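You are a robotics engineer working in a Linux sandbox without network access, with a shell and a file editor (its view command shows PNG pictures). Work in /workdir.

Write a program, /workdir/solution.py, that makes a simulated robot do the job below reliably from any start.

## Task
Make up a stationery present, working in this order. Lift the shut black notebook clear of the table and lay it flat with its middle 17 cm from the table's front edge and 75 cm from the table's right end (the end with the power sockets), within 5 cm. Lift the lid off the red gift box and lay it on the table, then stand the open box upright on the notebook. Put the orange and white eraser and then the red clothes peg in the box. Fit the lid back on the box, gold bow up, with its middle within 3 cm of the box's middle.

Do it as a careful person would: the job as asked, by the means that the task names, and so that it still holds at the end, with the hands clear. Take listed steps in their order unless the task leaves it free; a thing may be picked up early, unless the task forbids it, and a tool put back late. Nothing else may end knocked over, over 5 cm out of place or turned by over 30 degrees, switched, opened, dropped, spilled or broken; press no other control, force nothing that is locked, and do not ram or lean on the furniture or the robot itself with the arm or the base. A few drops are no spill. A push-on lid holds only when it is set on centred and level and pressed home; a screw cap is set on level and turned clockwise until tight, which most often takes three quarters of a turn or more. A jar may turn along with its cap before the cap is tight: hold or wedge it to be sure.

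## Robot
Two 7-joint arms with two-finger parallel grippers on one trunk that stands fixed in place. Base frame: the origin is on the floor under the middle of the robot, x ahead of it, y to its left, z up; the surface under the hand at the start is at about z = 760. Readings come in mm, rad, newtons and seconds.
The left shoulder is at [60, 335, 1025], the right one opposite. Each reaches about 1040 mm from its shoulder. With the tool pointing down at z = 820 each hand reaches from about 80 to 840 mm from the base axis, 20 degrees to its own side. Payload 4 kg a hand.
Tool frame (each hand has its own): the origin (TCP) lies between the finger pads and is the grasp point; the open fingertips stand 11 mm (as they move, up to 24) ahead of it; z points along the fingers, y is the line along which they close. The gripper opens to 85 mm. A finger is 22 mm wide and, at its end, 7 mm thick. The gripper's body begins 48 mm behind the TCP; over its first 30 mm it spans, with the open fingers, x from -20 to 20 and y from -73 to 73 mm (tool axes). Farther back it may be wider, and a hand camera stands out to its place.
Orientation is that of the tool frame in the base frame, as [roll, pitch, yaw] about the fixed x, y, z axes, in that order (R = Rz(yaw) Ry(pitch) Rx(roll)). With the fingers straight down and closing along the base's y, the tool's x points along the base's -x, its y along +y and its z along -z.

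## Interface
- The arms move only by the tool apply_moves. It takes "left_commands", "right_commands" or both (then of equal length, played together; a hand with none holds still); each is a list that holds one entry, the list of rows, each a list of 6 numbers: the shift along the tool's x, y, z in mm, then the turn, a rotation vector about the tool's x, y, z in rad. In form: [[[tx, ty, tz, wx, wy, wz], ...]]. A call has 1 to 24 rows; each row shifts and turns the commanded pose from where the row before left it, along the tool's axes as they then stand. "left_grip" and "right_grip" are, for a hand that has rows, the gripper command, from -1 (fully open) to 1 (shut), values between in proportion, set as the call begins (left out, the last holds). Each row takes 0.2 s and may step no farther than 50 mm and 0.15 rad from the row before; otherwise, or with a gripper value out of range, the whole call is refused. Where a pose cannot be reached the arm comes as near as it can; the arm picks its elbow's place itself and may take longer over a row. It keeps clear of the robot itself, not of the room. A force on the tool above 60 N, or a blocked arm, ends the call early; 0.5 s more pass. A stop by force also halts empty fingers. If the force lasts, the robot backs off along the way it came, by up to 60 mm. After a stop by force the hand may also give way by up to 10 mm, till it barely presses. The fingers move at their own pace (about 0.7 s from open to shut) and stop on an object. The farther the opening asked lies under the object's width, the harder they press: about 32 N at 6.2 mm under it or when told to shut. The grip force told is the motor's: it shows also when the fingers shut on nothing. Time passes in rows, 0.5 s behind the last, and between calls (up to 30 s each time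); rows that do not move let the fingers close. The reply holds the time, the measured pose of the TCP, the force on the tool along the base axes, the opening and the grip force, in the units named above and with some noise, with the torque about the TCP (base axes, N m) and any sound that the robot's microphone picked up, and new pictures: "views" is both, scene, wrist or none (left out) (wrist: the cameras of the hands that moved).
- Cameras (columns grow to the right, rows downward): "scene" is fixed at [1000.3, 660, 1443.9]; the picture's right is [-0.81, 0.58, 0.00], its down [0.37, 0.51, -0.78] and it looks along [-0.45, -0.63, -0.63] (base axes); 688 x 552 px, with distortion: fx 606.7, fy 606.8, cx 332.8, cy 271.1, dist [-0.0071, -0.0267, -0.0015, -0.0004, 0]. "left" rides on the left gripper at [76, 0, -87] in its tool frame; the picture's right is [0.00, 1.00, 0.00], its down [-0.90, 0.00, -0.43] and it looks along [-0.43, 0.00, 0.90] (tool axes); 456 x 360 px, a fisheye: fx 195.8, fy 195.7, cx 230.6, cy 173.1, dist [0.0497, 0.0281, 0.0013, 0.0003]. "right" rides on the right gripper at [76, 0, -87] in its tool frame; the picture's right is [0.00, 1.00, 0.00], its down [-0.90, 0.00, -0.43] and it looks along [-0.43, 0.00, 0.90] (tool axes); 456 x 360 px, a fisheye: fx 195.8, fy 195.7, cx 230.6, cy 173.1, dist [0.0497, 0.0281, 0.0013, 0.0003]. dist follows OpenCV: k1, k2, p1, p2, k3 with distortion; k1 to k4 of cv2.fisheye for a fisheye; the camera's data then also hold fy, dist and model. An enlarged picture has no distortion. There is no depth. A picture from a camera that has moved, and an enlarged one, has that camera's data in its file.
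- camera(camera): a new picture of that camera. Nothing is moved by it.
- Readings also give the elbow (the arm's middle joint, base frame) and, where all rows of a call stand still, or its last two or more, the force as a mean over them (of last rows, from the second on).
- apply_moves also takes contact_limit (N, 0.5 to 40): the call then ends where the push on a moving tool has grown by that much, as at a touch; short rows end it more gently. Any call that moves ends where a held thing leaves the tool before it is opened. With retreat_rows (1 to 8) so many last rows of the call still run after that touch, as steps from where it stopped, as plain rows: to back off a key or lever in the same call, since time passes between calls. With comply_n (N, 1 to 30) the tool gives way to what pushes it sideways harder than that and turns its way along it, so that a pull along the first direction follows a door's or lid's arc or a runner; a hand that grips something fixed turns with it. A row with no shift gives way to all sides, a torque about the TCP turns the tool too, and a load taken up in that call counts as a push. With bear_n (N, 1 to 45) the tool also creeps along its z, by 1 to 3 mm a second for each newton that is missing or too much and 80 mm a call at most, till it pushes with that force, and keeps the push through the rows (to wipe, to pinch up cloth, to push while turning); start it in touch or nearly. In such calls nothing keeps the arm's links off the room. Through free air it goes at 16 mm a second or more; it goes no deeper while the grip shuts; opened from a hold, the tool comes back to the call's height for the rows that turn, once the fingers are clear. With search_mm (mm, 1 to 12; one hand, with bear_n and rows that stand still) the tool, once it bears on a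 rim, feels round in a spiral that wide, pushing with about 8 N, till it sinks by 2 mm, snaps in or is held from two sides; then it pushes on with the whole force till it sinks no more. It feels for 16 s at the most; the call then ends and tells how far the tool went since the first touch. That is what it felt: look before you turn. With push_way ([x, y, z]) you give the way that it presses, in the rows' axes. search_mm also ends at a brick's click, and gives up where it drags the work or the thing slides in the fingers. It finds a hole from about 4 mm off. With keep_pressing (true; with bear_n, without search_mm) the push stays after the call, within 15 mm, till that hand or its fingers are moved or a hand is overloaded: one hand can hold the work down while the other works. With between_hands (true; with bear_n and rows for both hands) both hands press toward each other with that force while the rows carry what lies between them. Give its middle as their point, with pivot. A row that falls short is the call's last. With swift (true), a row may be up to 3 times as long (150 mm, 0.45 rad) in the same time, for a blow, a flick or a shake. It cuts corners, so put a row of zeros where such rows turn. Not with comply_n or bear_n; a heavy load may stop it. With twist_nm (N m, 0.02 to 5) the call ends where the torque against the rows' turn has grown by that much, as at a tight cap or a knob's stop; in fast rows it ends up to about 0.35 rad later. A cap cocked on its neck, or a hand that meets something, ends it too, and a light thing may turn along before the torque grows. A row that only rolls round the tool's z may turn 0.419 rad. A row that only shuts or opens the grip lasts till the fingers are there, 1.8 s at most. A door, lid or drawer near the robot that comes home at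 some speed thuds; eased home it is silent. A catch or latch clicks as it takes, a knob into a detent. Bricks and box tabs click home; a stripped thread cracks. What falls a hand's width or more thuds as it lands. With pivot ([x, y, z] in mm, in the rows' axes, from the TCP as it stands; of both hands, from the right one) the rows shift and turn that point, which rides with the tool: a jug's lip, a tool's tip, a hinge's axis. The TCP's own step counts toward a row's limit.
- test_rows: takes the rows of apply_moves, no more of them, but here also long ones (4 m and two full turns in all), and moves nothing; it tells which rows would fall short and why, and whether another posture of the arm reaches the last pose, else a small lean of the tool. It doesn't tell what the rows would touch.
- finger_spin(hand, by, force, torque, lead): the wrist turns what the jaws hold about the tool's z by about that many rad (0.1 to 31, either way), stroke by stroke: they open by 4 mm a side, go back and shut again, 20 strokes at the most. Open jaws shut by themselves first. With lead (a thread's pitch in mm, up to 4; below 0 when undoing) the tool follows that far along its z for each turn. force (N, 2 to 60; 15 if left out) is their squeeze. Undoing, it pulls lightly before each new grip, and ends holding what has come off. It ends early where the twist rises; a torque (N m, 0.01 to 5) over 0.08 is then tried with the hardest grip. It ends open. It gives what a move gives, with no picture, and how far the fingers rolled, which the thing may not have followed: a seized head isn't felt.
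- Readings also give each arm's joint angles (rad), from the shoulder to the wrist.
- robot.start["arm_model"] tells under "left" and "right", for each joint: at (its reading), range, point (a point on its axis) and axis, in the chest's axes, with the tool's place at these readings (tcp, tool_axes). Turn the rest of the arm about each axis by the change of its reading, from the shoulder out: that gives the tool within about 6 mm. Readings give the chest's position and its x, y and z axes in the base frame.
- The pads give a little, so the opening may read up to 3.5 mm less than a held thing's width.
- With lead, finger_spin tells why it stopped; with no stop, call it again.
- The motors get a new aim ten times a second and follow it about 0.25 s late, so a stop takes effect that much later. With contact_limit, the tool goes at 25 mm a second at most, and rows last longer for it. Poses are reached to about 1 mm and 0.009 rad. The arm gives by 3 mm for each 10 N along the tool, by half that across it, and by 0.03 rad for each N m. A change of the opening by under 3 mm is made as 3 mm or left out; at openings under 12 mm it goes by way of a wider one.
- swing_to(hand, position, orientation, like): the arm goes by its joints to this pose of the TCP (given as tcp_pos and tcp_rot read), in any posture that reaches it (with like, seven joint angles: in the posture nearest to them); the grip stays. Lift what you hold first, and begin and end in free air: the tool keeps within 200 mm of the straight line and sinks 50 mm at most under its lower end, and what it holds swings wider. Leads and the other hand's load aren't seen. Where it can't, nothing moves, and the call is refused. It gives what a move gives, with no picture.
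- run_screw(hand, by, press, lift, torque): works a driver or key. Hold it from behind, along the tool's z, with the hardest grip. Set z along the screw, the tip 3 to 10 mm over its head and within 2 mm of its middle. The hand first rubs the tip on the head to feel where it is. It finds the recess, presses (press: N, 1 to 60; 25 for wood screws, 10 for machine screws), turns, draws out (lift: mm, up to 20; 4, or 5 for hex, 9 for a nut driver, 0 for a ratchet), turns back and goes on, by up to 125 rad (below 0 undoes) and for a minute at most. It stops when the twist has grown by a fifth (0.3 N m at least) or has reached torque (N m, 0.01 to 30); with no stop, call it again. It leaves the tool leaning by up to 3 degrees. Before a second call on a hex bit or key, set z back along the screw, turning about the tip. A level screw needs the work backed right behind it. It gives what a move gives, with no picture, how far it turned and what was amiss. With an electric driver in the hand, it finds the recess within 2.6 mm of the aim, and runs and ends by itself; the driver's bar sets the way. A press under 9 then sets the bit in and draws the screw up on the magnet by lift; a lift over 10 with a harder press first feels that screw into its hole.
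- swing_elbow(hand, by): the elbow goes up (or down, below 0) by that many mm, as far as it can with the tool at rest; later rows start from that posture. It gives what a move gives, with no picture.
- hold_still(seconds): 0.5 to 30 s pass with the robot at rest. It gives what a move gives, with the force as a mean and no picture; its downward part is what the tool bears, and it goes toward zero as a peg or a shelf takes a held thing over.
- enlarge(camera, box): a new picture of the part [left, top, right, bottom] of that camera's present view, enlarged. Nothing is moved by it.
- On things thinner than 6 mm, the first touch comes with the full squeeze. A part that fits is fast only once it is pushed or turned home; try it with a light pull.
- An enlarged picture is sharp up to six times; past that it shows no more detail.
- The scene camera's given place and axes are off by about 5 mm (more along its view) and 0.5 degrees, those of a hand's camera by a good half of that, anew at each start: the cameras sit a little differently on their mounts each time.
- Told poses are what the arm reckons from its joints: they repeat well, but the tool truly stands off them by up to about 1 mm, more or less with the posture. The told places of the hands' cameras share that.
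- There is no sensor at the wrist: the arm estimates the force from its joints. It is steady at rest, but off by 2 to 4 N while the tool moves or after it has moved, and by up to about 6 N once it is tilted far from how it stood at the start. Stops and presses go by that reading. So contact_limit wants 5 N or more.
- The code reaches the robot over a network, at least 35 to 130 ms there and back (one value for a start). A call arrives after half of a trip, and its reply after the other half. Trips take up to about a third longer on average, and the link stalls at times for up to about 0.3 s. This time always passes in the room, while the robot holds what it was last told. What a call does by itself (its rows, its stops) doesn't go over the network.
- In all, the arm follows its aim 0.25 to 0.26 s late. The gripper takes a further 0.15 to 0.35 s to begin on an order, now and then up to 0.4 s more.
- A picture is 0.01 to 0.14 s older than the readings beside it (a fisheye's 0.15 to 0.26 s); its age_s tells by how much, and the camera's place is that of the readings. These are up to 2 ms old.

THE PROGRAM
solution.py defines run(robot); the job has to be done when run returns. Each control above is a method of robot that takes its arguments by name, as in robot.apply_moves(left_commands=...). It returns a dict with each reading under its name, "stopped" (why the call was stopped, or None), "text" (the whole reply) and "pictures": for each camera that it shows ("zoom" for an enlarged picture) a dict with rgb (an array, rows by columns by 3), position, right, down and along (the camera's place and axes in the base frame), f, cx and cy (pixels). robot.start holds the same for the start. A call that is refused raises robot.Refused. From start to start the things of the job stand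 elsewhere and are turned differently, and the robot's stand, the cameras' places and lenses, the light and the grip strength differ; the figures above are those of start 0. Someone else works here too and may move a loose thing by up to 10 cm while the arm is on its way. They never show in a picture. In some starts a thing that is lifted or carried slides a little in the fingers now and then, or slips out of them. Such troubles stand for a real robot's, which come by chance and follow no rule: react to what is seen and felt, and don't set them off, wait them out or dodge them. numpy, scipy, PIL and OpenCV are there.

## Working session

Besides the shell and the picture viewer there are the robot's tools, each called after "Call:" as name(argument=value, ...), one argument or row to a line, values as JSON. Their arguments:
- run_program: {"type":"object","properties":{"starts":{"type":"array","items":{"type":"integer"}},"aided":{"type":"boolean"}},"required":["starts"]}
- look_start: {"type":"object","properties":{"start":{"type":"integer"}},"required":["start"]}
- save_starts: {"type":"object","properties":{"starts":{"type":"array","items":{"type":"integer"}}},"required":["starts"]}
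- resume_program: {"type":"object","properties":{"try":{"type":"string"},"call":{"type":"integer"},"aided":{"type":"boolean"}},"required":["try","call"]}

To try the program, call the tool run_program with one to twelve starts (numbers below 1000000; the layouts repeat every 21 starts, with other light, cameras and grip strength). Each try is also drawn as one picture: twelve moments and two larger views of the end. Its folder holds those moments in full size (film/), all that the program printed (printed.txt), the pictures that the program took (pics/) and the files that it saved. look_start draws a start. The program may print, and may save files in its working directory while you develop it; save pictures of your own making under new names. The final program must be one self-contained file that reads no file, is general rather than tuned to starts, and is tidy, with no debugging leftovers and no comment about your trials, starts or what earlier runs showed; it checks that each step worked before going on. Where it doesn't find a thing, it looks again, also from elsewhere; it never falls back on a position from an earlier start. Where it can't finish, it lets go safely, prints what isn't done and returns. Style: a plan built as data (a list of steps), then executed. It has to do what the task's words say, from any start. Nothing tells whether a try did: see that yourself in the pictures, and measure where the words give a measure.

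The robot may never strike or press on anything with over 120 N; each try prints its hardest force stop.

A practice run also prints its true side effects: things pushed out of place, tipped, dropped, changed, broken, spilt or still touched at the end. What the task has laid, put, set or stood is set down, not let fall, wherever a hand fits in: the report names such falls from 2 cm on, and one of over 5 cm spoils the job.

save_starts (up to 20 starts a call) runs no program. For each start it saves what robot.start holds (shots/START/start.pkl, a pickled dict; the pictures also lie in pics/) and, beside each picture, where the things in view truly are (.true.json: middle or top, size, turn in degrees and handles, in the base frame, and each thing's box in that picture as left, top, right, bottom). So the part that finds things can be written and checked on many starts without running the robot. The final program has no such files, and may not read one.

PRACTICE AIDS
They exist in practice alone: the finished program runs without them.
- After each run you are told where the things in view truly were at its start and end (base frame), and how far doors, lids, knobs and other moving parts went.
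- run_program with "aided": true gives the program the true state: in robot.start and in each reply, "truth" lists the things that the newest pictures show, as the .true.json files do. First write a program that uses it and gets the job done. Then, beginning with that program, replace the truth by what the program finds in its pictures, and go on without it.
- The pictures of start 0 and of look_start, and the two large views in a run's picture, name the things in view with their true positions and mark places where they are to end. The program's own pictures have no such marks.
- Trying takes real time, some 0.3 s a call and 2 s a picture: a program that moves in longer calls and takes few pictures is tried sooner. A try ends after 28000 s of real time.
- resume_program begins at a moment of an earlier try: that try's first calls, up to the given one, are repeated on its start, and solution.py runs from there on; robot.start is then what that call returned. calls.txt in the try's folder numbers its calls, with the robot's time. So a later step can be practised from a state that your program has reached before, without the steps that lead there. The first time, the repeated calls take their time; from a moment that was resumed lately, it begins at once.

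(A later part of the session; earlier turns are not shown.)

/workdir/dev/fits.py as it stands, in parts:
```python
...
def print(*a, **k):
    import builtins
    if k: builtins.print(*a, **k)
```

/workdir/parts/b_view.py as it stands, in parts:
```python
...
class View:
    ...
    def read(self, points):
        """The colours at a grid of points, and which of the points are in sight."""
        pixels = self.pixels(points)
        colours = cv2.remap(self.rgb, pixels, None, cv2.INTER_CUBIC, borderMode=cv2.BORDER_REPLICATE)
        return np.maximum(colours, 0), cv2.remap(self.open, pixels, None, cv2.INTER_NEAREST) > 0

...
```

Call:
run_program(
  starts=[75,76,77,78,79,80,81,82,83,84,85,86],
  aided=true,
)

```text
start 75: the program ran to its end; ended at 291 s after 148 calls; force stops 0; side effects: none; picture: runs/024_start75/film.png
truly, at the start (base frame, mm): notebook middle [551.0, -215.0, 766.0], turned 176.0 degrees; front strip top [490.0, 0.0, 760.0], turned -90.0 degrees; box lid middle [630.0, 150.0, 822.0], turned -90.0 degrees; craft table middle [795.0, 0.0, 380.0], turned -90.0 degrees; gift box middle [630.0, 150.0, 791.0], turned -90.0 degrees; eraser middle [735.0, -115.0, 766.0], turned 102.0 degrees; clothes peg middle [588.0, 484.0, 764.0], turned -127.0 degrees
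truly, at the end (base frame, mm): notebook middle [542.0, -68.0, 766.0], turned 180.0 degrees; front strip top [490.0, 0.0, 760.0], turned -90.0 degrees; box lid middle [547.0, -75.0, 835.0], turned -91.0 degrees; craft table middle [795.0, 0.0, 380.0], turned -90.0 degrees; gift box middle [546.0, -75.0, 804.0], turned -91.0 degrees; glue gun cord middle [746.0, -487.0, 766.0]
truly, parts that move: red clothes peg leg turns from 0 (shut) to 15 (open) degrees: -0 at the start, -0 to -0 on the way, -0 at the end; glue gun trigger turns from 0 (shut) to 20 (open) degrees: -0 at the start, -0 to -0 on the way, -0 at the end; glue gun switch turns from -12 (shut) to 12 (open) degrees: 12 at the start, 12 to 12 on the way, 12 at the end; glue gun stand turns from 55 (shut) to 0 (open) degrees: -0 at the start, -0 to -0 on the way, -0 at the end
The present is made up.
calls 148

start 76: the program ran to its end; ended at 332 s after 161 calls; force stops 0; side effects: none; picture: runs/024_start76/film.png
truly, at the start (base frame, mm): notebook middle [466.0, -199.0, 766.0], turned -136.0 degrees; front strip top [490.0, -50.0, 760.0], turned -90.0 degrees; box lid middle [630.0, 100.0, 822.0], turned -90.0 degrees; craft table middle [795.0, -50.0, 380.0], turned -90.0 degrees; gift box middle [630.0, 100.0, 791.0], turned -90.0 degrees; eraser middle [705.0, -158.0, 766.0], turned 75.0 degrees; clothes peg middle [439.0, 168.0, 764.0], turned -46.0 degrees; red clothes peg leg middle [446.0, 170.0, 764.0], turned to -0.0 degrees (shut 0.0, open 15.0); glue gun switch middle [756.0, -301.0, 782.0], turned to 12.0 degrees (shut -12.0, open 12.0)
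truly, at the end (base frame, mm): notebook middle [538.0, -119.0, 766.0], turned -180.0 degrees; front strip top [490.0, -50.0, 760.0], turned -90.0 degrees; box lid middle [541.0, -125.0, 835.0], turned -90.0 degrees; craft table middle [795.0, -50.0, 380.0], turned -90.0 degrees; gift box middle [541.0, -125.0, 804.0], turned -90.0 degrees; glue gun cord middle [746.0, -537.0, 766.0]
truly, parts that move: red clothes peg leg turns from 0 (shut) to 15 (open) degrees: -0 at the start, -0 to -0 on the way, -0 at the end; glue gun switch turns from -12 (shut) to 12 (open) degrees: 12 at the start, 12 to 12 on the way, 12 at the end; glue gun trigger turns from 0 (shut) to 20 (open) degrees: -0 at the start, -0 to -0 on the way, -0 at the end; glue gun stand turns from 55 (shut) to 0 (open) degrees: -0 at the start, -0 to -0 on the way, -0 at the end
lift the notebook and lay it at its place: stopped in row 5 (left hand): the held thing left the tool; the commanded pose is now the measured one
The present is made up.
calls 161

start 77: the program ran to its end; ended at 328 s after 157 calls; force stops 0; side effects: none; picture: runs/024_start77/film.png
truly, at the start (base frame, mm): notebook middle [483.0, -391.0, 766.0], turned 28.0 degrees; front strip top [490.0, -50.0, 760.0], turned -90.0 degrees; box lid middle [630.0, 100.0, 822.0], turned -90.0 degrees; craft table middle [795.0, -50.0, 380.0], turned -90.0 degrees; gift box middle [630.0, 100.0, 791.0], turned -90.0 degrees; eraser middle [718.0, -199.0, 766.0], turned -113.0 degrees; clothes peg middle [516.0, 235.0, 764.0], turned 99.0 degrees; red clothes peg leg middle [509.0, 238.0, 764.0], turned to -0.0 degrees (shut 0.0, open 15.0)
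truly, at the end (base frame, mm): notebook middle [536.0, -118.0, 766.0], turned 0.0 degrees; front strip top [490.0, -50.0, 760.0], turned -90.0 degrees; box lid middle [547.0, -123.0, 835.0], turned -90.0 degrees; craft table middle [795.0, -50.0, 380.0], turned -90.0 degrees; gift box middle [546.0, -124.0, 804.0], turned -90.0 degrees
truly, parts that move: red clothes peg leg turns from 0 (shut) to 15 (open) degrees: -0 at the start, -0 to -0 on the way, -0 at the end; glue gun switch turns from -12 (shut) to 12 (open) degrees: 12 at the start, 12 to 12 on the way, 12 at the end; glue gun trigger turns from 0 (shut) to 20 (open) degrees: -0 at the start, -0 to -0 on the way, -0 at the end; glue gun stand turns from 55 (shut) to 0 (open) degrees: -0 at the start, -0 to -0 on the way, -0 at the end
lift the notebook and lay it at its place: the fingers met something beside the notebook
The present is made up.
calls 157

start 78: the program ran to its end; ended at 317 s after 156 calls; force stops 0; side effects: none; picture: runs/024_start78/film.png
truly, at the start (base frame, mm): notebook middle [554.0, -542.0, 766.0], turned -77.0 degrees; front strip top [540.0, -50.0, 760.0], turned -90.0 degrees; box lid middle [680.0, 100.0, 822.0], turned -90.0 degrees; craft table middle [845.0, -50.0, 380.0], turned -90.0 degrees; gift box middle [680.0, 100.0, 791.0], turned -90.0 degrees; eraser middle [674.0, -283.0, 766.0], turned -65.0 degrees; clothes peg middle [512.0, 165.0, 764.0], turned 117.0 degrees; red clothes peg leg middle [504.0, 166.0, 764.0], turned to -0.0 degrees (shut 0.0, open 15.0)
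truly, at the end (base frame, mm): notebook middle [584.0, -119.0, 766.0], turned -90.0 degrees; box lid middle [591.0, -127.0, 835.0], turned -90.0 degrees; craft table middle [845.0, -50.0, 380.0], turned -90.0 degrees; gift box middle [590.0, -128.0, 804.0], turned -90.0 degrees; wrapped sweet middle [721.0, 601.0, 772.0], turned -99.0 degrees
truly, parts that move: red clothes peg leg turns from 0 (shut) to 15 (open) degrees: -0 at the start, -0 to -0 on the way, -0 at the end; glue gun trigger turns from 0 (shut) to 20 (open) degrees: -0 at the start, -0 to -0 on the way, -0 at the end; glue gun stand turns from 55 (shut) to 0 (open) degrees: -0 at the start, -0 to -0 on the way, -0 at the end; glue gun switch turns from -12 (shut) to 12 (open) degrees: 12 at the start, 12 to 12 on the way, 12 at the end
The present is made up.
calls 156

start 79: the program ran to its end; ended at 290 s after 145 calls; force stops 0; side effects: none; picture: runs/024_start79/film.png
truly, at the start (base frame, mm): notebook middle [562.0, -287.0, 766.0], turned 111.0 degrees; front strip top [540.0, -100.0, 760.0], turned -90.0 degrees; box lid middle [680.0, 50.0, 822.0], turned -90.0 degrees; craft table middle [845.0, -100.0, 380.0], turned -90.0 degrees; gift box middle [680.0, 50.0, 791.0], turned -90.0 degrees; eraser middle [699.0, -338.0, 766.0], turned 146.0 degrees; clothes peg middle [539.0, 117.0, 764.0], turned 42.0 degrees; red clothes peg leg middle [538.0, 124.0, 764.0], turned to -0.0 degrees (shut 0.0, open 15.0)
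truly, at the end (base frame, mm): notebook middle [588.0, -161.0, 766.0], turned 90.0 degrees; front strip top [540.0, -100.0, 760.0], turned -90.0 degrees; box lid middle [593.0, -163.0, 835.0], turned -91.0 degrees; craft table middle [845.0, -100.0, 380.0], turned -90.0 degrees; gift box middle [592.0, -163.0, 804.0], turned -91.0 degrees
truly, parts that move: red clothes peg leg turns from 0 (shut) to 15 (open) degrees: -0 at the start, -0 to -0 on the way, -0 at the end; glue gun switch turns from -12 (shut) to 12 (open) degrees: 12 at the start, 12 to 12 on the way, 12 at the end; glue gun trigger turns from 0 (shut) to 20 (open) degrees: -0 at the start, -0 to -0 on the way, -0 at the end; glue gun stand turns from 55 (shut) to 0 (open) degrees: -0 at the start, -0 to -0 on the way, -0 at the end
The present is made up.
calls 145

start 80: the program ran to its end; ended at 296 s after 146 calls; force stops 0; side effects: none; picture: runs/024_start80/film.png
truly, at the start (base frame, mm): notebook middle [515.0, -50.0, 766.0], turned -95.0 degrees; front strip top [540.0, 0.0, 760.0], turned -90.0 degrees; box lid middle [680.0, 150.0, 822.0], turned -90.0 degrees; craft table middle [845.0, 0.0, 380.0], turned -90.0 degrees; gift box middle [680.0, 150.0, 791.0], turned -90.0 degrees; eraser middle [696.0, -227.0, 766.0], turned 146.0 degrees; clothes peg middle [582.0, 465.0, 764.0], turned 12.0 degrees; red clothes peg leg middle [584.0, 472.0, 764.0], turned to -0.0 degrees (shut 0.0, open 15.0)
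truly, at the end (base frame, mm): notebook middle [586.0, -76.0, 766.0], turned -90.0 degrees; front strip top [540.0, 0.0, 760.0], turned -90.0 degrees; box lid middle [594.0, -87.0, 835.0], turned -90.0 degrees; craft table middle [845.0, 0.0, 380.0], turned -90.0 degrees; gift box middle [593.0, -87.0, 804.0], turned -90.0 degrees
truly, parts that move: red clothes peg leg turns from 0 (shut) to 15 (open) degrees: -0 at the start, -0 to -0 on the way, -0 at the end; glue gun switch turns from -12 (shut) to 12 (open) degrees: 12 at the start, 12 to 12 on the way, 12 at the end; glue gun feed collar slides from 0 (shut) to 4 (open) mm: -0 at the start, -0 to -0 on the way, -0 at the end; glue gun trigger turns from 0 (shut) to 20 (open) degrees: -0 at the start, -0 to -0 on the way, -0 at the end; glue gun stand turns from 55 (shut) to 0 (open) degrees: -0 at the start, -0 to -0 on the way, -0 at the end
The present is made up.
calls 146

start 81: the program ran to its end; ended at 330 s after 164 calls; force stops 0; side effects: none; picture: runs/024_start81/film.png
truly, at the start (base frame, mm): notebook middle [443.0, -480.0, 766.0], turned 51.0 degrees; front strip top [490.0, -50.0, 760.0], turned -90.0 degrees; box lid middle [630.0, 100.0, 822.0], turned -90.0 degrees; craft table middle [795.0, -50.0, 380.0], turned -90.0 degrees; gift box middle [630.0, 100.0, 791.0], turned -90.0 degrees; eraser middle [696.0, -152.0, 766.0], turned -72.0 degrees; clothes peg middle [456.0, 443.0, 764.0], turned 21.0 degrees; red clothes peg leg middle [457.0, 450.0, 764.0], turned to -0.0 degrees (shut 0.0, open 15.0); hot glue stick middle [797.0, -307.0, 834.0], turned 11.0 degrees; glue gun feed collar middle [821.0, -302.0, 822.0], slid to -0.0 (shut 0.0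, open 4.0); glue gun middle [808.0, -305.0, 800.0], turned 11.0 degrees; glue gun trigger middle [814.0, -304.0, 788.0], turned to -0.0 degrees (shut 0.0, open 20.0); glitter bauble middle [799.0, -213.0, 775.0], turned 41.0 degrees
truly, at the end (base frame, mm): notebook middle [536.0, -112.0, 766.0], turned 0.0 degrees; box lid middle [547.0, -117.0, 835.0], turned -90.0 degrees; craft table middle [795.0, -50.0, 380.0], turned -90.0 degrees; gift box middle [547.0, -118.0, 804.0], turned -90.0 degrees
truly, parts that move: red clothes peg leg turns from 0 (shut) to 15 (open) degrees: -0 at the start, -0 to -0 on the way, -0 at the end; glue gun feed collar slides from 0 (shut) to 4 (open) mm: -0 at the start, -0 to -0 on the way, -0 at the end; glue gun trigger turns from 0 (shut) to 20 (open) degrees: -0 at the start, -0 to -0 on the way, -0 at the end; glue gun switch turns from -12 (shut) to 12 (open) degrees: 12 at the start, 12 to 12 on the way, 12 at the end
stand the box on the notebook: the fingers met something on their way to the gift box
The present is made up.
calls 164

start 82: the program ran to its end; ended at 341 s after 171 calls; force stops 0; side effects: none; picture: runs/024_start82/film.png
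truly, at the start (base frame, mm): notebook middle [485.0, -516.0, 766.0], turned 76.0 degrees; front strip top [490.0, -100.0, 760.0], turned -90.0 degrees; box lid middle [630.0, 50.0, 822.0], turned -90.0 degrees; craft table middle [795.0, -100.0, 380.0], turned -90.0 degrees; gift box middle [630.0, 50.0, 791.0], turned -90.0 degrees; eraser middle [704.0, -228.0, 766.0], turned 172.0 degrees; clothes peg middle [516.0, 50.0, 764.0], turned -134.0 degrees; red clothes peg leg middle [518.0, 43.0, 764.0], turned to -0.0 degrees (shut 0.0, open 15.0)
truly, at the end (base frame, mm): notebook middle [537.0, -173.0, 766.0], turned 90.0 degrees; front strip top [490.0, -100.0, 760.0], turned -90.0 degrees; box lid middle [543.0, -173.0, 835.0], turned -87.0 degrees; craft table middle [795.0, -100.0, 380.0], turned -90.0 degrees; gift box middle [543.0, -174.0, 804.0], turned -87.0 degrees
truly, parts that move: red clothes peg leg turns from 0 (shut) to 15 (open) degrees: -0 at the start, -0 to -0 on the way, -0 at the end; glue gun switch turns from -12 (shut) to 12 (open) degrees: 12 at the start, 12 to 12 on the way, 12 at the end; glue gun feed collar slides from 0 (shut) to 4 (open) mm: -0 at the start, -0 to -0 on the way, -0 at the end; glue gun trigger turns from 0 (shut) to 20 (open) degrees: -0 at the start, -0 to -0 on the way, -0 at the end; glue gun stand turns from 55 (shut) to 0 (open) degrees: -0 at the start, -0 to -0 on the way, -0 at the end
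find the notebook: the notebook has moved
put the eraser in the box: what was held has slipped out
The present is made up.
calls 171

start 83: the program ran to its end; ended at 340 s after 168 calls; force stops 0; side effects: none; picture: runs/024_start83/film.png
truly, at the start (base frame, mm): notebook middle [421.0, -486.0, 766.0], turned 5.0 degrees; front strip top [490.0, 0.0, 760.0], turned -90.0 degrees; box lid middle [630.0, 150.0, 822.0], turned -90.0 degrees; craft table middle [795.0, 0.0, 380.0], turned -90.0 degrees; gift box middle [630.0, 150.0, 791.0], turned -90.0 degrees; eraser middle [742.0, -29.0, 766.0], turned 82.0 degrees; clothes peg middle [401.0, 248.0, 764.0], turned 10.0 degrees; red clothes peg leg middle [403.0, 255.0, 764.0], turned to -0.0 degrees (shut 0.0, open 15.0); hot glue stick middle [797.0, -257.0, 834.0], turned 11.0 degrees; glue gun switch middle [756.0, -251.0, 782.0], turned to 12.0 degrees (shut -12.0, open 12.0); glue gun middle [808.0, -255.0, 800.0], turned 11.0 degrees; glue gun trigger middle [814.0, -254.0, 788.0], turned to -0.0 degrees (shut 0.0, open 20.0)
truly, at the end (base frame, mm): notebook middle [532.0, -69.0, 766.0], turned 0.0 degrees; front strip top [490.0, 0.0, 760.0], turned -90.0 degrees; box lid middle [540.0, -74.0, 835.0], turned -90.0 degrees; craft table middle [795.0, 0.0, 380.0], turned -90.0 degrees; gift box middle [539.0, -74.0, 804.0], turned -91.0 degrees; glue gun cord middle [746.0, -487.0, 766.0]
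truly, parts that move: red clothes peg leg turns from 0 (shut) to 15 (open) degrees: -0 at the start, -0 to -0 on the way, -0 at the end; glue gun switch turns from -12 (shut) to 12 (open) degrees: 12 at the start, 12 to 12 on the way, 12 at the end; glue gun trigger turns from 0 (shut) to 20 (open) degrees: -0 at the start, -0 to -0 on the way, -0 at the end; glue gun stand turns from 55 (shut) to 0 (open) degrees: -0 at the start, -0 to -0 on the way, -0 at the end
The present is made up.
calls 168

start 84: the program ran to its end; ended at 318 s after 155 calls; force stops 0; side effects: none; picture: runs/024_start84/film.png
truly, at the start (base frame, mm): notebook middle [565.0, -224.0, 766.0], turned 65.0 degrees; front strip top [540.0, -50.0, 760.0], turned -90.0 degrees; box lid middle [680.0, 100.0, 822.0], turned -90.0 degrees; craft table middle [845.0, -50.0, 380.0], turned -90.0 degrees; gift box middle [680.0, 100.0, 791.0], turned -90.0 degrees; eraser middle [721.0, -85.0, 766.0], turned -98.0 degrees; clothes peg middle [606.0, 444.0, 764.0], turned -144.0 degrees; glue gun switch middle [806.0, -301.0, 782.0], turned to 12.0 degrees (shut -12.0, open 12.0); hot glue stick middle [847.0, -307.0, 834.0], turned 11.0 degrees; glitter bauble middle [849.0, -213.0, 775.0], turned 41.0 degrees; red clothes peg leg middle [607.0, 436.0, 764.0], turned to -0.0 degrees (shut 0.0, open 15.0)
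truly, at the end (base frame, mm): notebook middle [587.0, -121.0, 766.0], turned 90.0 degrees; front strip top [540.0, -50.0, 760.0], turned -90.0 degrees; box lid middle [595.0, -126.0, 835.0], turned -90.0 degrees; craft table middle [845.0, -50.0, 380.0], turned -90.0 degrees; gift box middle [594.0, -126.0, 804.0], turned -90.0 degrees
truly, parts that move: glue gun switch turns from -12 (shut) to 12 (open) degrees: 12 at the start, 12 to 12 on the way, 12 at the end; red clothes peg leg turns from 0 (shut) to 15 (open) degrees: -0 at the start, -0 to -0 on the way, -0 at the end; glue gun trigger turns from 0 (shut) to 20 (open) degrees: -0 at the start, -0 to -0 on the way, -0 at the end
The present is made up.
calls 155

start 85: the program ran to its end; ended at 286 s after 146 calls; force stops 0; side effects: none; picture: runs/024_start85/film.png
truly, at the start (base frame, mm): notebook middle [465.0, -275.0, 766.0], turned 178.0 degrees; front strip top [490.0, -100.0, 760.0], turned -90.0 degrees; box lid middle [630.0, 50.0, 822.0], turned -90.0 degrees; craft table middle [795.0, -100.0, 380.0], turned -90.0 degrees; gift box middle [630.0, 50.0, 791.0], turned -90.0 degrees; eraser middle [709.0, -213.0, 766.0], turned 81.0 degrees; clothes peg middle [466.0, 144.0, 764.0], turned 47.0 degrees; red clothes peg leg middle [464.0, 151.0, 764.0], turned to -0.0 degrees (shut 0.0, open 15.0); glue gun switch middle [756.0, -351.0, 782.0], turned to 12.0 degrees (shut -12.0, open 12.0); hot glue stick middle [797.0, -357.0, 834.0], turned 11.0 degrees; glue gun feed collar middle [821.0, -352.0, 822.0], slid to -0.0 (shut 0.0, open 4.0); glitter bauble middle [799.0, -263.0, 775.0], turned 41.0 degrees; glue gun middle [808.0, -355.0, 800.0],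 turned 11.0 degrees; glue gun trigger middle [814.0, -354.0, 788.0], turned to -0.0 degrees (shut 0.0, open 20.0)
truly, at the end (base frame, mm): notebook middle [541.0, -164.0, 766.0], turned 180.0 degrees; front strip top [490.0, -100.0, 760.0], turned -90.0 degrees; box lid middle [545.0, -167.0, 835.0], turned -91.0 degrees; craft table middle [795.0, -100.0, 380.0], turned -90.0 degrees; gift box middle [544.0, -167.0, 804.0], turned -91.0 degrees
truly, parts that move: red clothes peg leg turns from 0 (shut) to 15 (open) degrees: -0 at the start, -0 to -0 on the way, -0 at the end; glue gun switch turns from -12 (shut) to 12 (open) degrees: 12 at the start, 12 to 12 on the way, 12 at the end; glue gun feed collar slides from 0 (shut) to 4 (open) mm: -0 at the start, -0 to -0 on the way, -0 at the end; glue gun trigger turns from 0 (shut) to 20 (open) degrees: -0 at the start, -0 to -0 on the way, -0 at the end
The present is made up.
calls 146

start 86: the program ran to its end; ended at 358 s after 176 calls; force stops 0; side effects: none; picture: runs/024_start86/film.png
truly, at the start (base frame, mm): notebook middle [525.0, -372.0, 766.0], turned 114.0 degrees; front strip top [540.0, -50.0, 760.0], turned -90.0 degrees; box lid middle [680.0, 100.0, 822.0], turned -90.0 degrees; craft table middle [845.0, -50.0, 380.0], turned -90.0 degrees; gift box middle [680.0, 100.0, 791.0], turned -90.0 degrees; eraser middle [758.0, -190.0, 766.0], turned 65.0 degrees; clothes peg middle [447.0, 336.0, 764.0], turned -156.0 degrees; red clothes peg leg middle [446.0, 328.0, 764.0], turned to -0.0 degrees (shut 0.0, open 15.0); glue gun switch middle [806.0, -301.0, 782.0], turned to 12.0 degrees (shut -12.0, open 12.0); hot glue stick middle [847.0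, -307.0, 834.0], turned 11.0 degrees; glitter bauble middle [849.0, -213.0, 775.0], turned 41.0 degrees; glue gun middle [858.0, -305.0, 800.0], turned 11.0 degrees
truly, at the end (base frame, mm): notebook middle [587.0, -116.0, 766.0], turned 90.0 degrees; front strip top [540.0, -50.0, 760.0], turned -90.0 degrees; box lid middle [594.0, -116.0, 835.0], turned -91.0 degrees; craft table middle [845.0, -50.0, 380.0], turned -90.0 degrees; gift box middle [594.0, -116.0, 804.0], turned -90.0 degrees
truly, parts that move: red clothes peg leg turns from 0 (shut) to 15 (open) degrees: -0 at the start, -0 to -0 on the way, -0 at the end; glue gun switch turns from -12 (shut) to 12 (open) degrees: 12 at the start, 12 to 12 on the way, 12 at the end; glue gun trigger turns from 0 (shut) to 20 (open) degrees: -0 at the start, -0 to -0 on the way, -0 at the end; glue gun stand turns from 55 (shut) to 0 (open) degrees: -0 at the start, -0 to -0 on the way, -0 at the end
stand the box on the notebook: stopped in row 8 (left hand): the held thing left the tool; the commanded pose is now the measured one
stand the box on the notebook: stopped in row 14 (left hand): the held thing left the tool; the commanded pose is now the measured one
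The present is made up.
calls 176
```

```bash
cd /workdir; for s in 76 82 86; do echo "## $s"; grep -B4 -A9 "recover" runs/024_start$s/log.txt | grep -v -E " fit 0.00.* 822|camera" | sed -E 's/ +/ /g; s/apply //; s/\.0,/,/g' | cut -c1-150; done | head -75
```

```text
## 76
 43 t88 {} l [ 406 -137 811] F[ 0 -1 0] w59.6 r [ 526 -267 818] F[-2 -2 0] w60.0 stopped in row 5 (left hand): the held thing left the tool; the comma
 TRUE notebook [469, -200, 766.0] -137.0 0 [760, 773.0]
 44 t90 {'contact_limit': 10} l [ 405 -136 782] F[0 0 1] w59.6 r [ 526 -268 790] F[-1 -3 2] w60.5 
 45 t91 {} l [ 394 -125 782] F[1 0 0] w59.6 r [ 537 -280 789] F[-2 -2 1] w60.5 
!! recover stopped in row 5 (left hand): the held thing left the tool; the commanded pose is now the measured one
 46 t94 {} l [ 394 -125 890] F[1 1 0] w59.6 
 47 t96 {} r [ 538 -280 890] F[-1 -2 -1] w60.5 
 48 t99 {'left_grip': -0.41} l [340 481 950] F[ 2 -1 0] w59.6 
 49 t100 swing {} l [340 480 951] F[3 0 0] w59.6 
 50 t105 {'right_grip': -0.41} r [ 467 -264 891] F[-1 -2 1] w60.5 
 see notebook 0.88 [ 468.7 -203.5 773.4] yaw 132.8 lean [ 1. -2.3]
 52 t110 {'left_grip': -0.41, 'right_grip': -0.41} l [ 399 -128 890] F[3 0 1] w59.6 r [ 539 -279 890] F[ 0 -3 0] w60.5 
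 53 t115 {'contact_limit': 7.0} l [ 400 -128 782] F[2 0 2] w59.6 r [ 539 -279 782] F[ 0 -4 1] w60.0 
## 82
 see notebook 0.80 [ 487.9 -515.5 772.6] yaw 166.3 lean [-2.9 0.1]
 33 t66 {'right_grip': -0.41} r [ 486 -448 890] F[ 0 -3 0] w60.5 
 see notebook 0.83 [ 485.3 -520.1 778.1] yaw 166.5 lean [-0.3 0.6]
!! recover the notebook has moved
 35 t72 {'right_grip': -0.41} r [ 487 -570 890] F[ 0 0 -1] w60.5 
 36 t73 {'right_grip': -0.41} r [ 486 -570 890] F[ 0 0 -1] w60.5 
 see notebook 0.85 [ 485.6 -509.9 771.3] yaw 166.4 lean [-2.7 -0.5]
 38 t74 {'right_grip': -0.41} r [ 486 -570 890] F[ 0 -1 0] w60.5 
 see notebook 0.84 [ 486. -509.9 771.3] yaw 166.5 lean [-2.3 -0.4]
 40 t78 {'right_grip': -0.41} r [ 425 -510 890] F[ 0 -1 -1] w60.5 
--
 113 t238 {} r [ 527 -156 899] F[ 0 -2 -1] w22.0 
 TRUE eraser [521, -159, 880.0] -135.0 10 [870, 890.0]
 114 t242 {'contact_limit': 6.0} r [ 527 -156 834] F[ 0 -1 2] w0.0 stopped in row 12 (right hand): the held thing left the tool; the comm
 TRUE eraser [518, -155, 783.0] -137.0 0 [777, 789.0]
!! recover what was held has slipped out
 115 t244 {'right_grip': 0.67} r [ 527 -156 834] F[0 0 2] w14.0 
 116 t245 {} r [ 527 -156 890] F[ 0 -1 0] w14.0 
 117 t248 {'right_grip': -0.41} r [ 339 -480 950] F[ 1 0 -1] w60.1 
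 118 t249 swing {} r [ 340 -480 950] F[ 0 -1 -2] w60.1 
 119 t253 {'left_grip': -0.41} l [ 536 -110 936] F[-2 1 0] w60.1 
 120 t254 {'left_grip': -0.41} l [ 536 -110 938] F[-2 2 0] w60.1 
 see gift box 1.00 [ 535.9 -171.4 835.1] yaw 89.7 lean [ 0.5 -0. ]
 122 t256 {'left_grip': -0.41} l [ 536 -110 938] F[-2 2 0] w60.1 
## 86
 82 t172 {'contact_limit': 6.0} l [621 99 819] F[ 1 -1 -1] w29.6 
 83 t175 {'left_grip': 1.0} l [621 99 819] F[ 1 -1 -1] w2.9 
 84 t177 {} l [621 99 863] F[ 0 -1 -1] w0.0 stopped in row 8 (left hand): the held thing left the tool; the comman
 TRUE gift box [671, 100, 791.0] -90.0 0 [760, 822.0]
!! recover stopped in row 8 (left hand): the held thing left the tool; the commanded pose is now the measured one
 85 t179 {'left_grip': 0.67} l [621 99 863] F[ 0 -1 -1] w13.9 
 86 t180 {} l [621 99 908] F[ 0 0 -2] w13.9 
 87 t182 {'left_grip': -0.41} l [681 160 925] F[ 2 -1 -1] w60.0 
 see gift box 1.00 [671.6 98.6 822.4] yaw -0.2 lean [ 0. -0.2]
 89 t184 {'left_grip': 0.29} l [612 99 890] F[ 1 0 -1] w29.9 
 see gift box 0.93 [670.7 97.6 822.9] yaw 90.1 lean [ 0.5 -0.6]
 91 t188 {'contact_limit': 6.0} l [613 99 819] F[ 0 -2 -1] w29.9 
--
 93 t192 {} l [613 99 862] F[ 2 0 -3] w2.9 
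 TRUE gift box [671, 100, 834.0] -90.0 0 [802, 865.0]
 94 t195 {} l [ 527 -112 863] F[ 1 -2 -1] w0.0 stopped in row 14 (left hand): the held thing left the tool; the comma
 TRUE gift box [602, -70, 804.0] -91.0 0 [773, 835.0]
!! recover stopped in row 14 (left hand): the held thing left the tool; the commanded pose is now the measured one
 95 t197 {'left_grip': 0.67} l [ 526 -112 862] F[ 1 -1 -2] w13.9 
 96 t199 {} l [ 527 -113 908] F[ 0 -1 -2] w13.9 
 97 t201 {'left_grip': -0.41} l [586 -51 925] F[ 0 -2 0] w60.3 
 see gift box 0.97 [601.1 -71.6 835.7] yaw 89.4 lean [-0.8 -0. ]
 99 t202 {'left_grip': -0.41} l [601 -11 939] F[ 1 1 -1] w60.3 
 see gift box 1.00 [601.9 -70.8 835.9] yaw 89.4 lean [-0.3 0.6]
 101 t204 {'left_grip': 0.29} l [543 -70 890] F[ 0 -1 -2] w30.4 
```

```bash
cd /workdir; grep -E "^ +(149[0-9]|150[0-9]|151[0-7]) t|see" runs/023_start16/log.txt | tail -42 | head -34 | sed -E 's/ +/ /g; s/apply //' | cut -c1-130; grep -E "left_grip.* (876|953|849|825)\] " runs/023_start16/log.txt | sed -E 's/ +/ /g; s/apply //' | cut -c1-100
```

```text
 see gift box 1.00 [ 586.9 -170.7 835.9] yaw 90.0 lean [-0.6 -0.1]
 see lid 0.78 [664. 98.7 788.6] yaw 89.4 lean [-1. 0.7]
 see lid 0.88 [663.2 98.4 787.9] yaw 89.4 lean [-2.2 1.8]
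@@ C seen 0.6 lid 2 box 0 rel 1.0 0.0 45.0 lean -0.6 0.2
 see lid 0.88 [ 596.5 -175.5 836.8] yaw 89.8 lean [-1. 0.7]
 see lid 0.88 [ 596.6 -175.3 837. ] yaw 89.8 lean [-0.8 0.7]
 see lid 0.96 [ 598. -174.2 838.7] yaw 89.9 lean [-0.7 -0.1]
 see lid 0.83 [664.9 104.7 788.7] yaw 90.7 lean [-0.7 0.7]
 see gift box 1.00 [ 596.7 -176.2 836.8] yaw -0.2 lean [-0.4 0. ]
 see lid 0.85 [664.7 103.5 788.8] yaw 90.5 lean [-0.3 0.6]
 see lid 0.87 [664. 103.5 787.9] yaw 90.6 lean [-1.5 1.9]
 1490 t2510 {} l [ 591 -154 924] F[-2 2 1] w17.9 
 1491 t2512 {'contact_limit': 7.0} l [ 591 -154 901] F[0 2 1] w17.9 
 1492 t2513 {'contact_limit': 7.0} l [ 590 -160 901] F[-1 5 0] w17.9 
 1493 t2515 {'contact_limit': 7.0} l [ 596 -161 901] F[-1 2 0] w17.9 
 1494 t2517 {'contact_limit': 7.0} l [ 598 -174 898] F[-1 3 5] w16.3 
 1495 t2520 {'contact_limit': 7.0} l [ 607 -176 896] F[-1 3 -1] w16.1 stopped in row 10 (left hand): the force on the tool changed
 1496 t2522 {'contact_limit': 7.0} l [ 610 -173 887] F[-1 3 2] w16.1 
@@ D seen 2.6 lid 5 box 0 rel 1.0 1.0 43.0 lean 2.5 -0.5
 1498 t2524 {'contact_limit': 12.0} l [ 610 -173 876] F[0 4 8] w16.1 
 1499 t2527 {'left_grip': 0.1} l [ 610 -173 876] F[0 4 1] w38.0 
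 1500 t2528 {} l [ 609 -171 913] F[-1 1 1] w38.0 
 1501 t2530 {'left_grip': -0.41} l [ 600 -113 939] F[ 0 3 -2] w60.0 
 see lid 0.81 [ 608.5 -179.4 836.2] yaw 96.7 lean [-2.5 -0.2]
 1503 t2532 {'left_grip': -0.41} l [ 601 -112 936] F[-1 2 0] w60.0 
 see lid 0.82 [ 608.9 -179.2 836.2] yaw 96.5 lean [-2. 0.2]
 1505 t2535 {'left_grip': -0.41} l [ 570 71 1004] F[0 4 2] w60.0 
 1507 t2538 {'left_grip': -0.06} l [ 608 -174 920] F[-1 2 0] w44.9 
 see lid 0.96 [ 608.5 -178.6 840.8] yaw 96.4 lean [-0.7 -1.9]
 1509 t2541 {'contact_limit': 6.0} l [ 608 -174 864] F[0 3 0] w44.9 
 1510 t2543 {'left_grip': 1.0} l [ 608 -174 865] F[ 0 3 -1] w17.9 
 1511 t2545 {} l [ 608 -174 911] F[ 0 2 -1] w17.9 
 1512 t2548 {} l [662 101 910] F[ 0 1 -1] w17.9 
 1513 t2553 {'contact_limit': 6.0} l [662 100 816] F[0 2 0] w17.9 stopped in row 18 (left hand): the force on the tool changed by 
 648 t1105 {'left_grip': 0.37} l [ 528 -169 849] F[-2 1 0] w26.9 
 650 t1108 {'left_grip': -0.41} l [ 583 -106 953] F[ 0 3 -1] w60.0 
 778 t1324 {'left_grip': 0.1} l [ 596 -168 876] F[1 3 1] w38.0 
 1071 t1819 {'left_grip': 0.09} l [663 102 825] F[-1 2 3] w38.4 
 1499 t2527 {'left_grip': 0.1} l [ 610 -173 876] F[0 4 1] w38.0 
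```

```bash
cd /workdir; python3 - <<'E'
import glob,re,numpy as np
for step,name in(('find the notebook','notebook'),('find the gift box','lid')):
    R=[]
    for f in sorted(glob.glob('runs/01[5-9]_*/log.txt')+glob.glob('runs/02*/log.txt')):
        t=open(f).read();t=t[t.index('== '+step):];t=t[:t.index('== ->')]
        S=[[float(m[1]),*map(float,m[2].split())] for m in re.finditer(r'see %s (\S+) \[(.*?)\]'%name,t)][-3:]
        S=np.array(S);a,b,c=S[:,1:]
        mid=(a+c)/2;h=(a-c)/2;pred=mid[:2]+np.array([-h[1],h[0]])*(1 if name=='lid' else -1)
        R.append([S[:,0].min(),np.abs(S[:,3]-S[:,3].mean()).max(),np.abs(pred-b[:2]).max()/2,t.count('recover')])
    R=np.array(R);print(name,len(R),'\n score',np.sort(R[:,0])[:8],'\n z',np.sort(R[:,1])[-8:].round(1),'\n xy',np.sort(R[:,2])[-8:].round(1),R[:,3].sum())
E
cat st.py | head -30; python3 st.py '02[014]_*'
```

```text
notebook 85 
 score [0.72 0.72 0.75 0.76 0.76 0.76 0.76 0.76] 
 z [0.6 0.6 0.6 0.7 0.7 1.2 1.5 3.7] 
 xy [0.5 0.5 0.5 0.6 0.6 0.6 0.9 1.4] 1.0
lid 85 
 score [0.77 0.78 0.8  0.81 0.81 0.81 0.81 0.82] 
 z [0.5 0.5 0.5 0.6 0.7 0.7 0.7 0.8] 
 xy [0.3 0.3 0.3 0.4 0.4 0.4 0.4 0.6] 0.0
import sys,glob,re,collections,numpy as np
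# scores of close looks (all but the survey), lowest first; second touches
R=collections.defaultdict(list);second=[]
for d in sorted(sum((glob.glob('runs/'+a) for a in sys.argv[1:]),[])):
    sec='';n=0;prev=''
    for l in open(d+'/log.txt'):
        if l.startswith('== ') and not l.startswith('== ->'):sec=l[3:].strip()
        m=re.match(r' *(\d+) camera',l)
        if m:n=m[1]
        m=re.match(r' *see (\D+) ([\d.]+)',l)
        if m and sec!='find the table':R[m[1]].append((float(m[2]),d[5:].replace('_start','/'),n))
        m=re.match(r' *fit .*-> ([\d.]+)',l)
        if m:R['fit'].append((float(m[1]),d[5:].replace('_start','/'),n))
for k,v in R.items():
    v.sort();print(k,len(v),'p5 %.2f p50 %.2f'%tuple(np.percentile([x[0] for x in v],[5,50])),' '.join('%.2f:%s#%s'%x for x in v[:9]))
lid 378 p5 0.81 p50 0.93 0.02:020/56#141 0.44:020/56#143 0.72:020/55#154 0.73:020/55#150 0.74:020/55#152 0.76:020/46#86 0.76:020/55#158 0.77:021/61#174 0.77:024/86#154
notebook 242 p5 0.79 p50 0.88 0.76:021/60#44 0.76:021/61#44 0.76:024/82#43 0.76:024/84#32 0.76:024/84#34 0.77:020/49#34 0.78:020/47#71 0.78:021/61#34 0.78:024/78#62
fit 532 p5 0.55 p50 0.82 0.00:020/56#143 0.00:020/56#143 0.00:020/56#143 0.00:020/56#143 0.00:024/80#16 0.00:024/80#16 0.32:020/56#143 0.40:021/62#16 0.43:020/56#143
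gift box 293 p5 0.88 p50 1.00 0.00:021/61#176 0.00:021/61#178 0.00:021/61#180 0.21:021/61#184 0.56:021/61#188 0.67:020/58#86 0.77:020/52#85 0.77:020/58#73 0.78:020/55#78
eraser 83 p5 1.00 p50 1.00 0.73:024/79#88 1.00:020/47#105 1.00:020/47#107 1.00:020/47#131 1.00:020/47#133 1.00:020/48#118 1.00:020/48#120 1.00:020/48#149 1.00:020/48#151
clothes peg 83 p5 1.00 p50 1.00 1.00:020/47#150 1.00:020/47#152 1.00:020/49#117 1.00:020/49#119 1.00:020/49#140 1.00:020/49#142 1.00:020/52#143 1.00:020/52#145 1.00:020/53#136
```

```bash
cd /workdir && cat build.sh && wc -l parts/*.py && grep -n "def calibrate" -A45 parts/e_job.py
```

```text
#!/bin/sh
cd /workdir; cat parts/[a-z]_*.py > solution.py; [ "$1" = final ] || cat dev/hook.py >> solution.py; python3 -m py_compile solution.py
  113 parts/a_geom.py
   70 parts/b_view.py
  319 parts/c_find.py
  182 parts/d_arms.py
  618 parts/e_job.py
 1302 total
192:    def calibrate(self, thing, footing):
193-        """Work out how the camera sits on its hand, from looks at one thing with the hand turned three ways."""
194-        place = self.locate(thing).place
195-        hand = self.hand_for(thing, place)
196-        level = TABLE_Z + footing + thing.height
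197-        rows, sides = [], []
198-        for yaw in (QUARTER, np.pi, 3 * QUARTER):
199-            sighting = self.best(thing, self.look_at(hand, place, yaw), place, 20)
200-            require(sighting.score > SURE, f"the {thing.name} has moved")
201-            rows.append(np.hstack([self.arms.pose(hand).axes, -np.eye(3)[:, :2]]))
202-            sides.append(level * UP - sighting.pose.place)
203-        rows, sides = np.vstack(rows), np.concatenate(sides)
204-        solution = np.linalg.lstsq(rows, sides, rcond=None)[0]
205-        require(np.abs(rows @ solution - sides).max() < 4 and np.abs(solution[:3]).max() < 20, f"the {thing.name} has moved")
206-        self.arms.mount_error[hand] += solution[:3]
207-        self.known[thing] = Pose([*solution[3:], level], sighting.pose.yaw)
208-
209-    # ------------------------------------------------------------ taking and setting down
210-
211-    def take(self, hand, thing, pose, grasp, opening, widths):
212-        """Come down squarely on a thing, with a last look on the way, and grip it."""
213-        self.make_way_for(hand)
214-        self.arms.travel(hand, hover(pose, grasp), opening)
215-        self.confirm(thing, hand, pose)
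216-        require(self.arms.feel({hand: grasp}, 6.0, 6.0, leeway=6.0), f"the fingers met something on their way to the {thing.name}")
217-        width = self.arms.grip(hand, 0)
218-        require(widths[0] < width < widths[1], f"the fingers did not close on the {thing.name}")
219-        self.taken[hand] = (thing, pose, self.arms.aim[hand])
220-        self.lifted.add(thing)
221-
222-    def carry(self, hand, target, step=25.0):
223-        width = self.arms.opening(hand)
224-        self.arms.go({hand: target}, step)
225-        require(self.arms.opening(hand) > 0.5 * width, "what was held has slipped out")
226-
227-    def set_down(self, hand, z, spread, sag=20.0):
228-        """Lower what is held until it rests and let go: at hand height z, or up to sag higher if it has slid."""
229-        require(self.arms.lower(hand, z - 6, 6 + sag), "something is in the way of setting it down")
230-        self.let_go(hand, spread)
231-
232-    def let_go(self, hand, spread):
233-        self.arms.grip(hand, self.arms.opening(hand) + spread)
234-        thing, pose, grasp = self.taken.pop(hand)
235-        self.known[thing] = pose.carried(grasp, self.arms.aim[hand])
236-        self.arms.rise(hand, z=max(TRAVEL_Z, self.arms.aim[hand].place[2] + 45))
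237-
```

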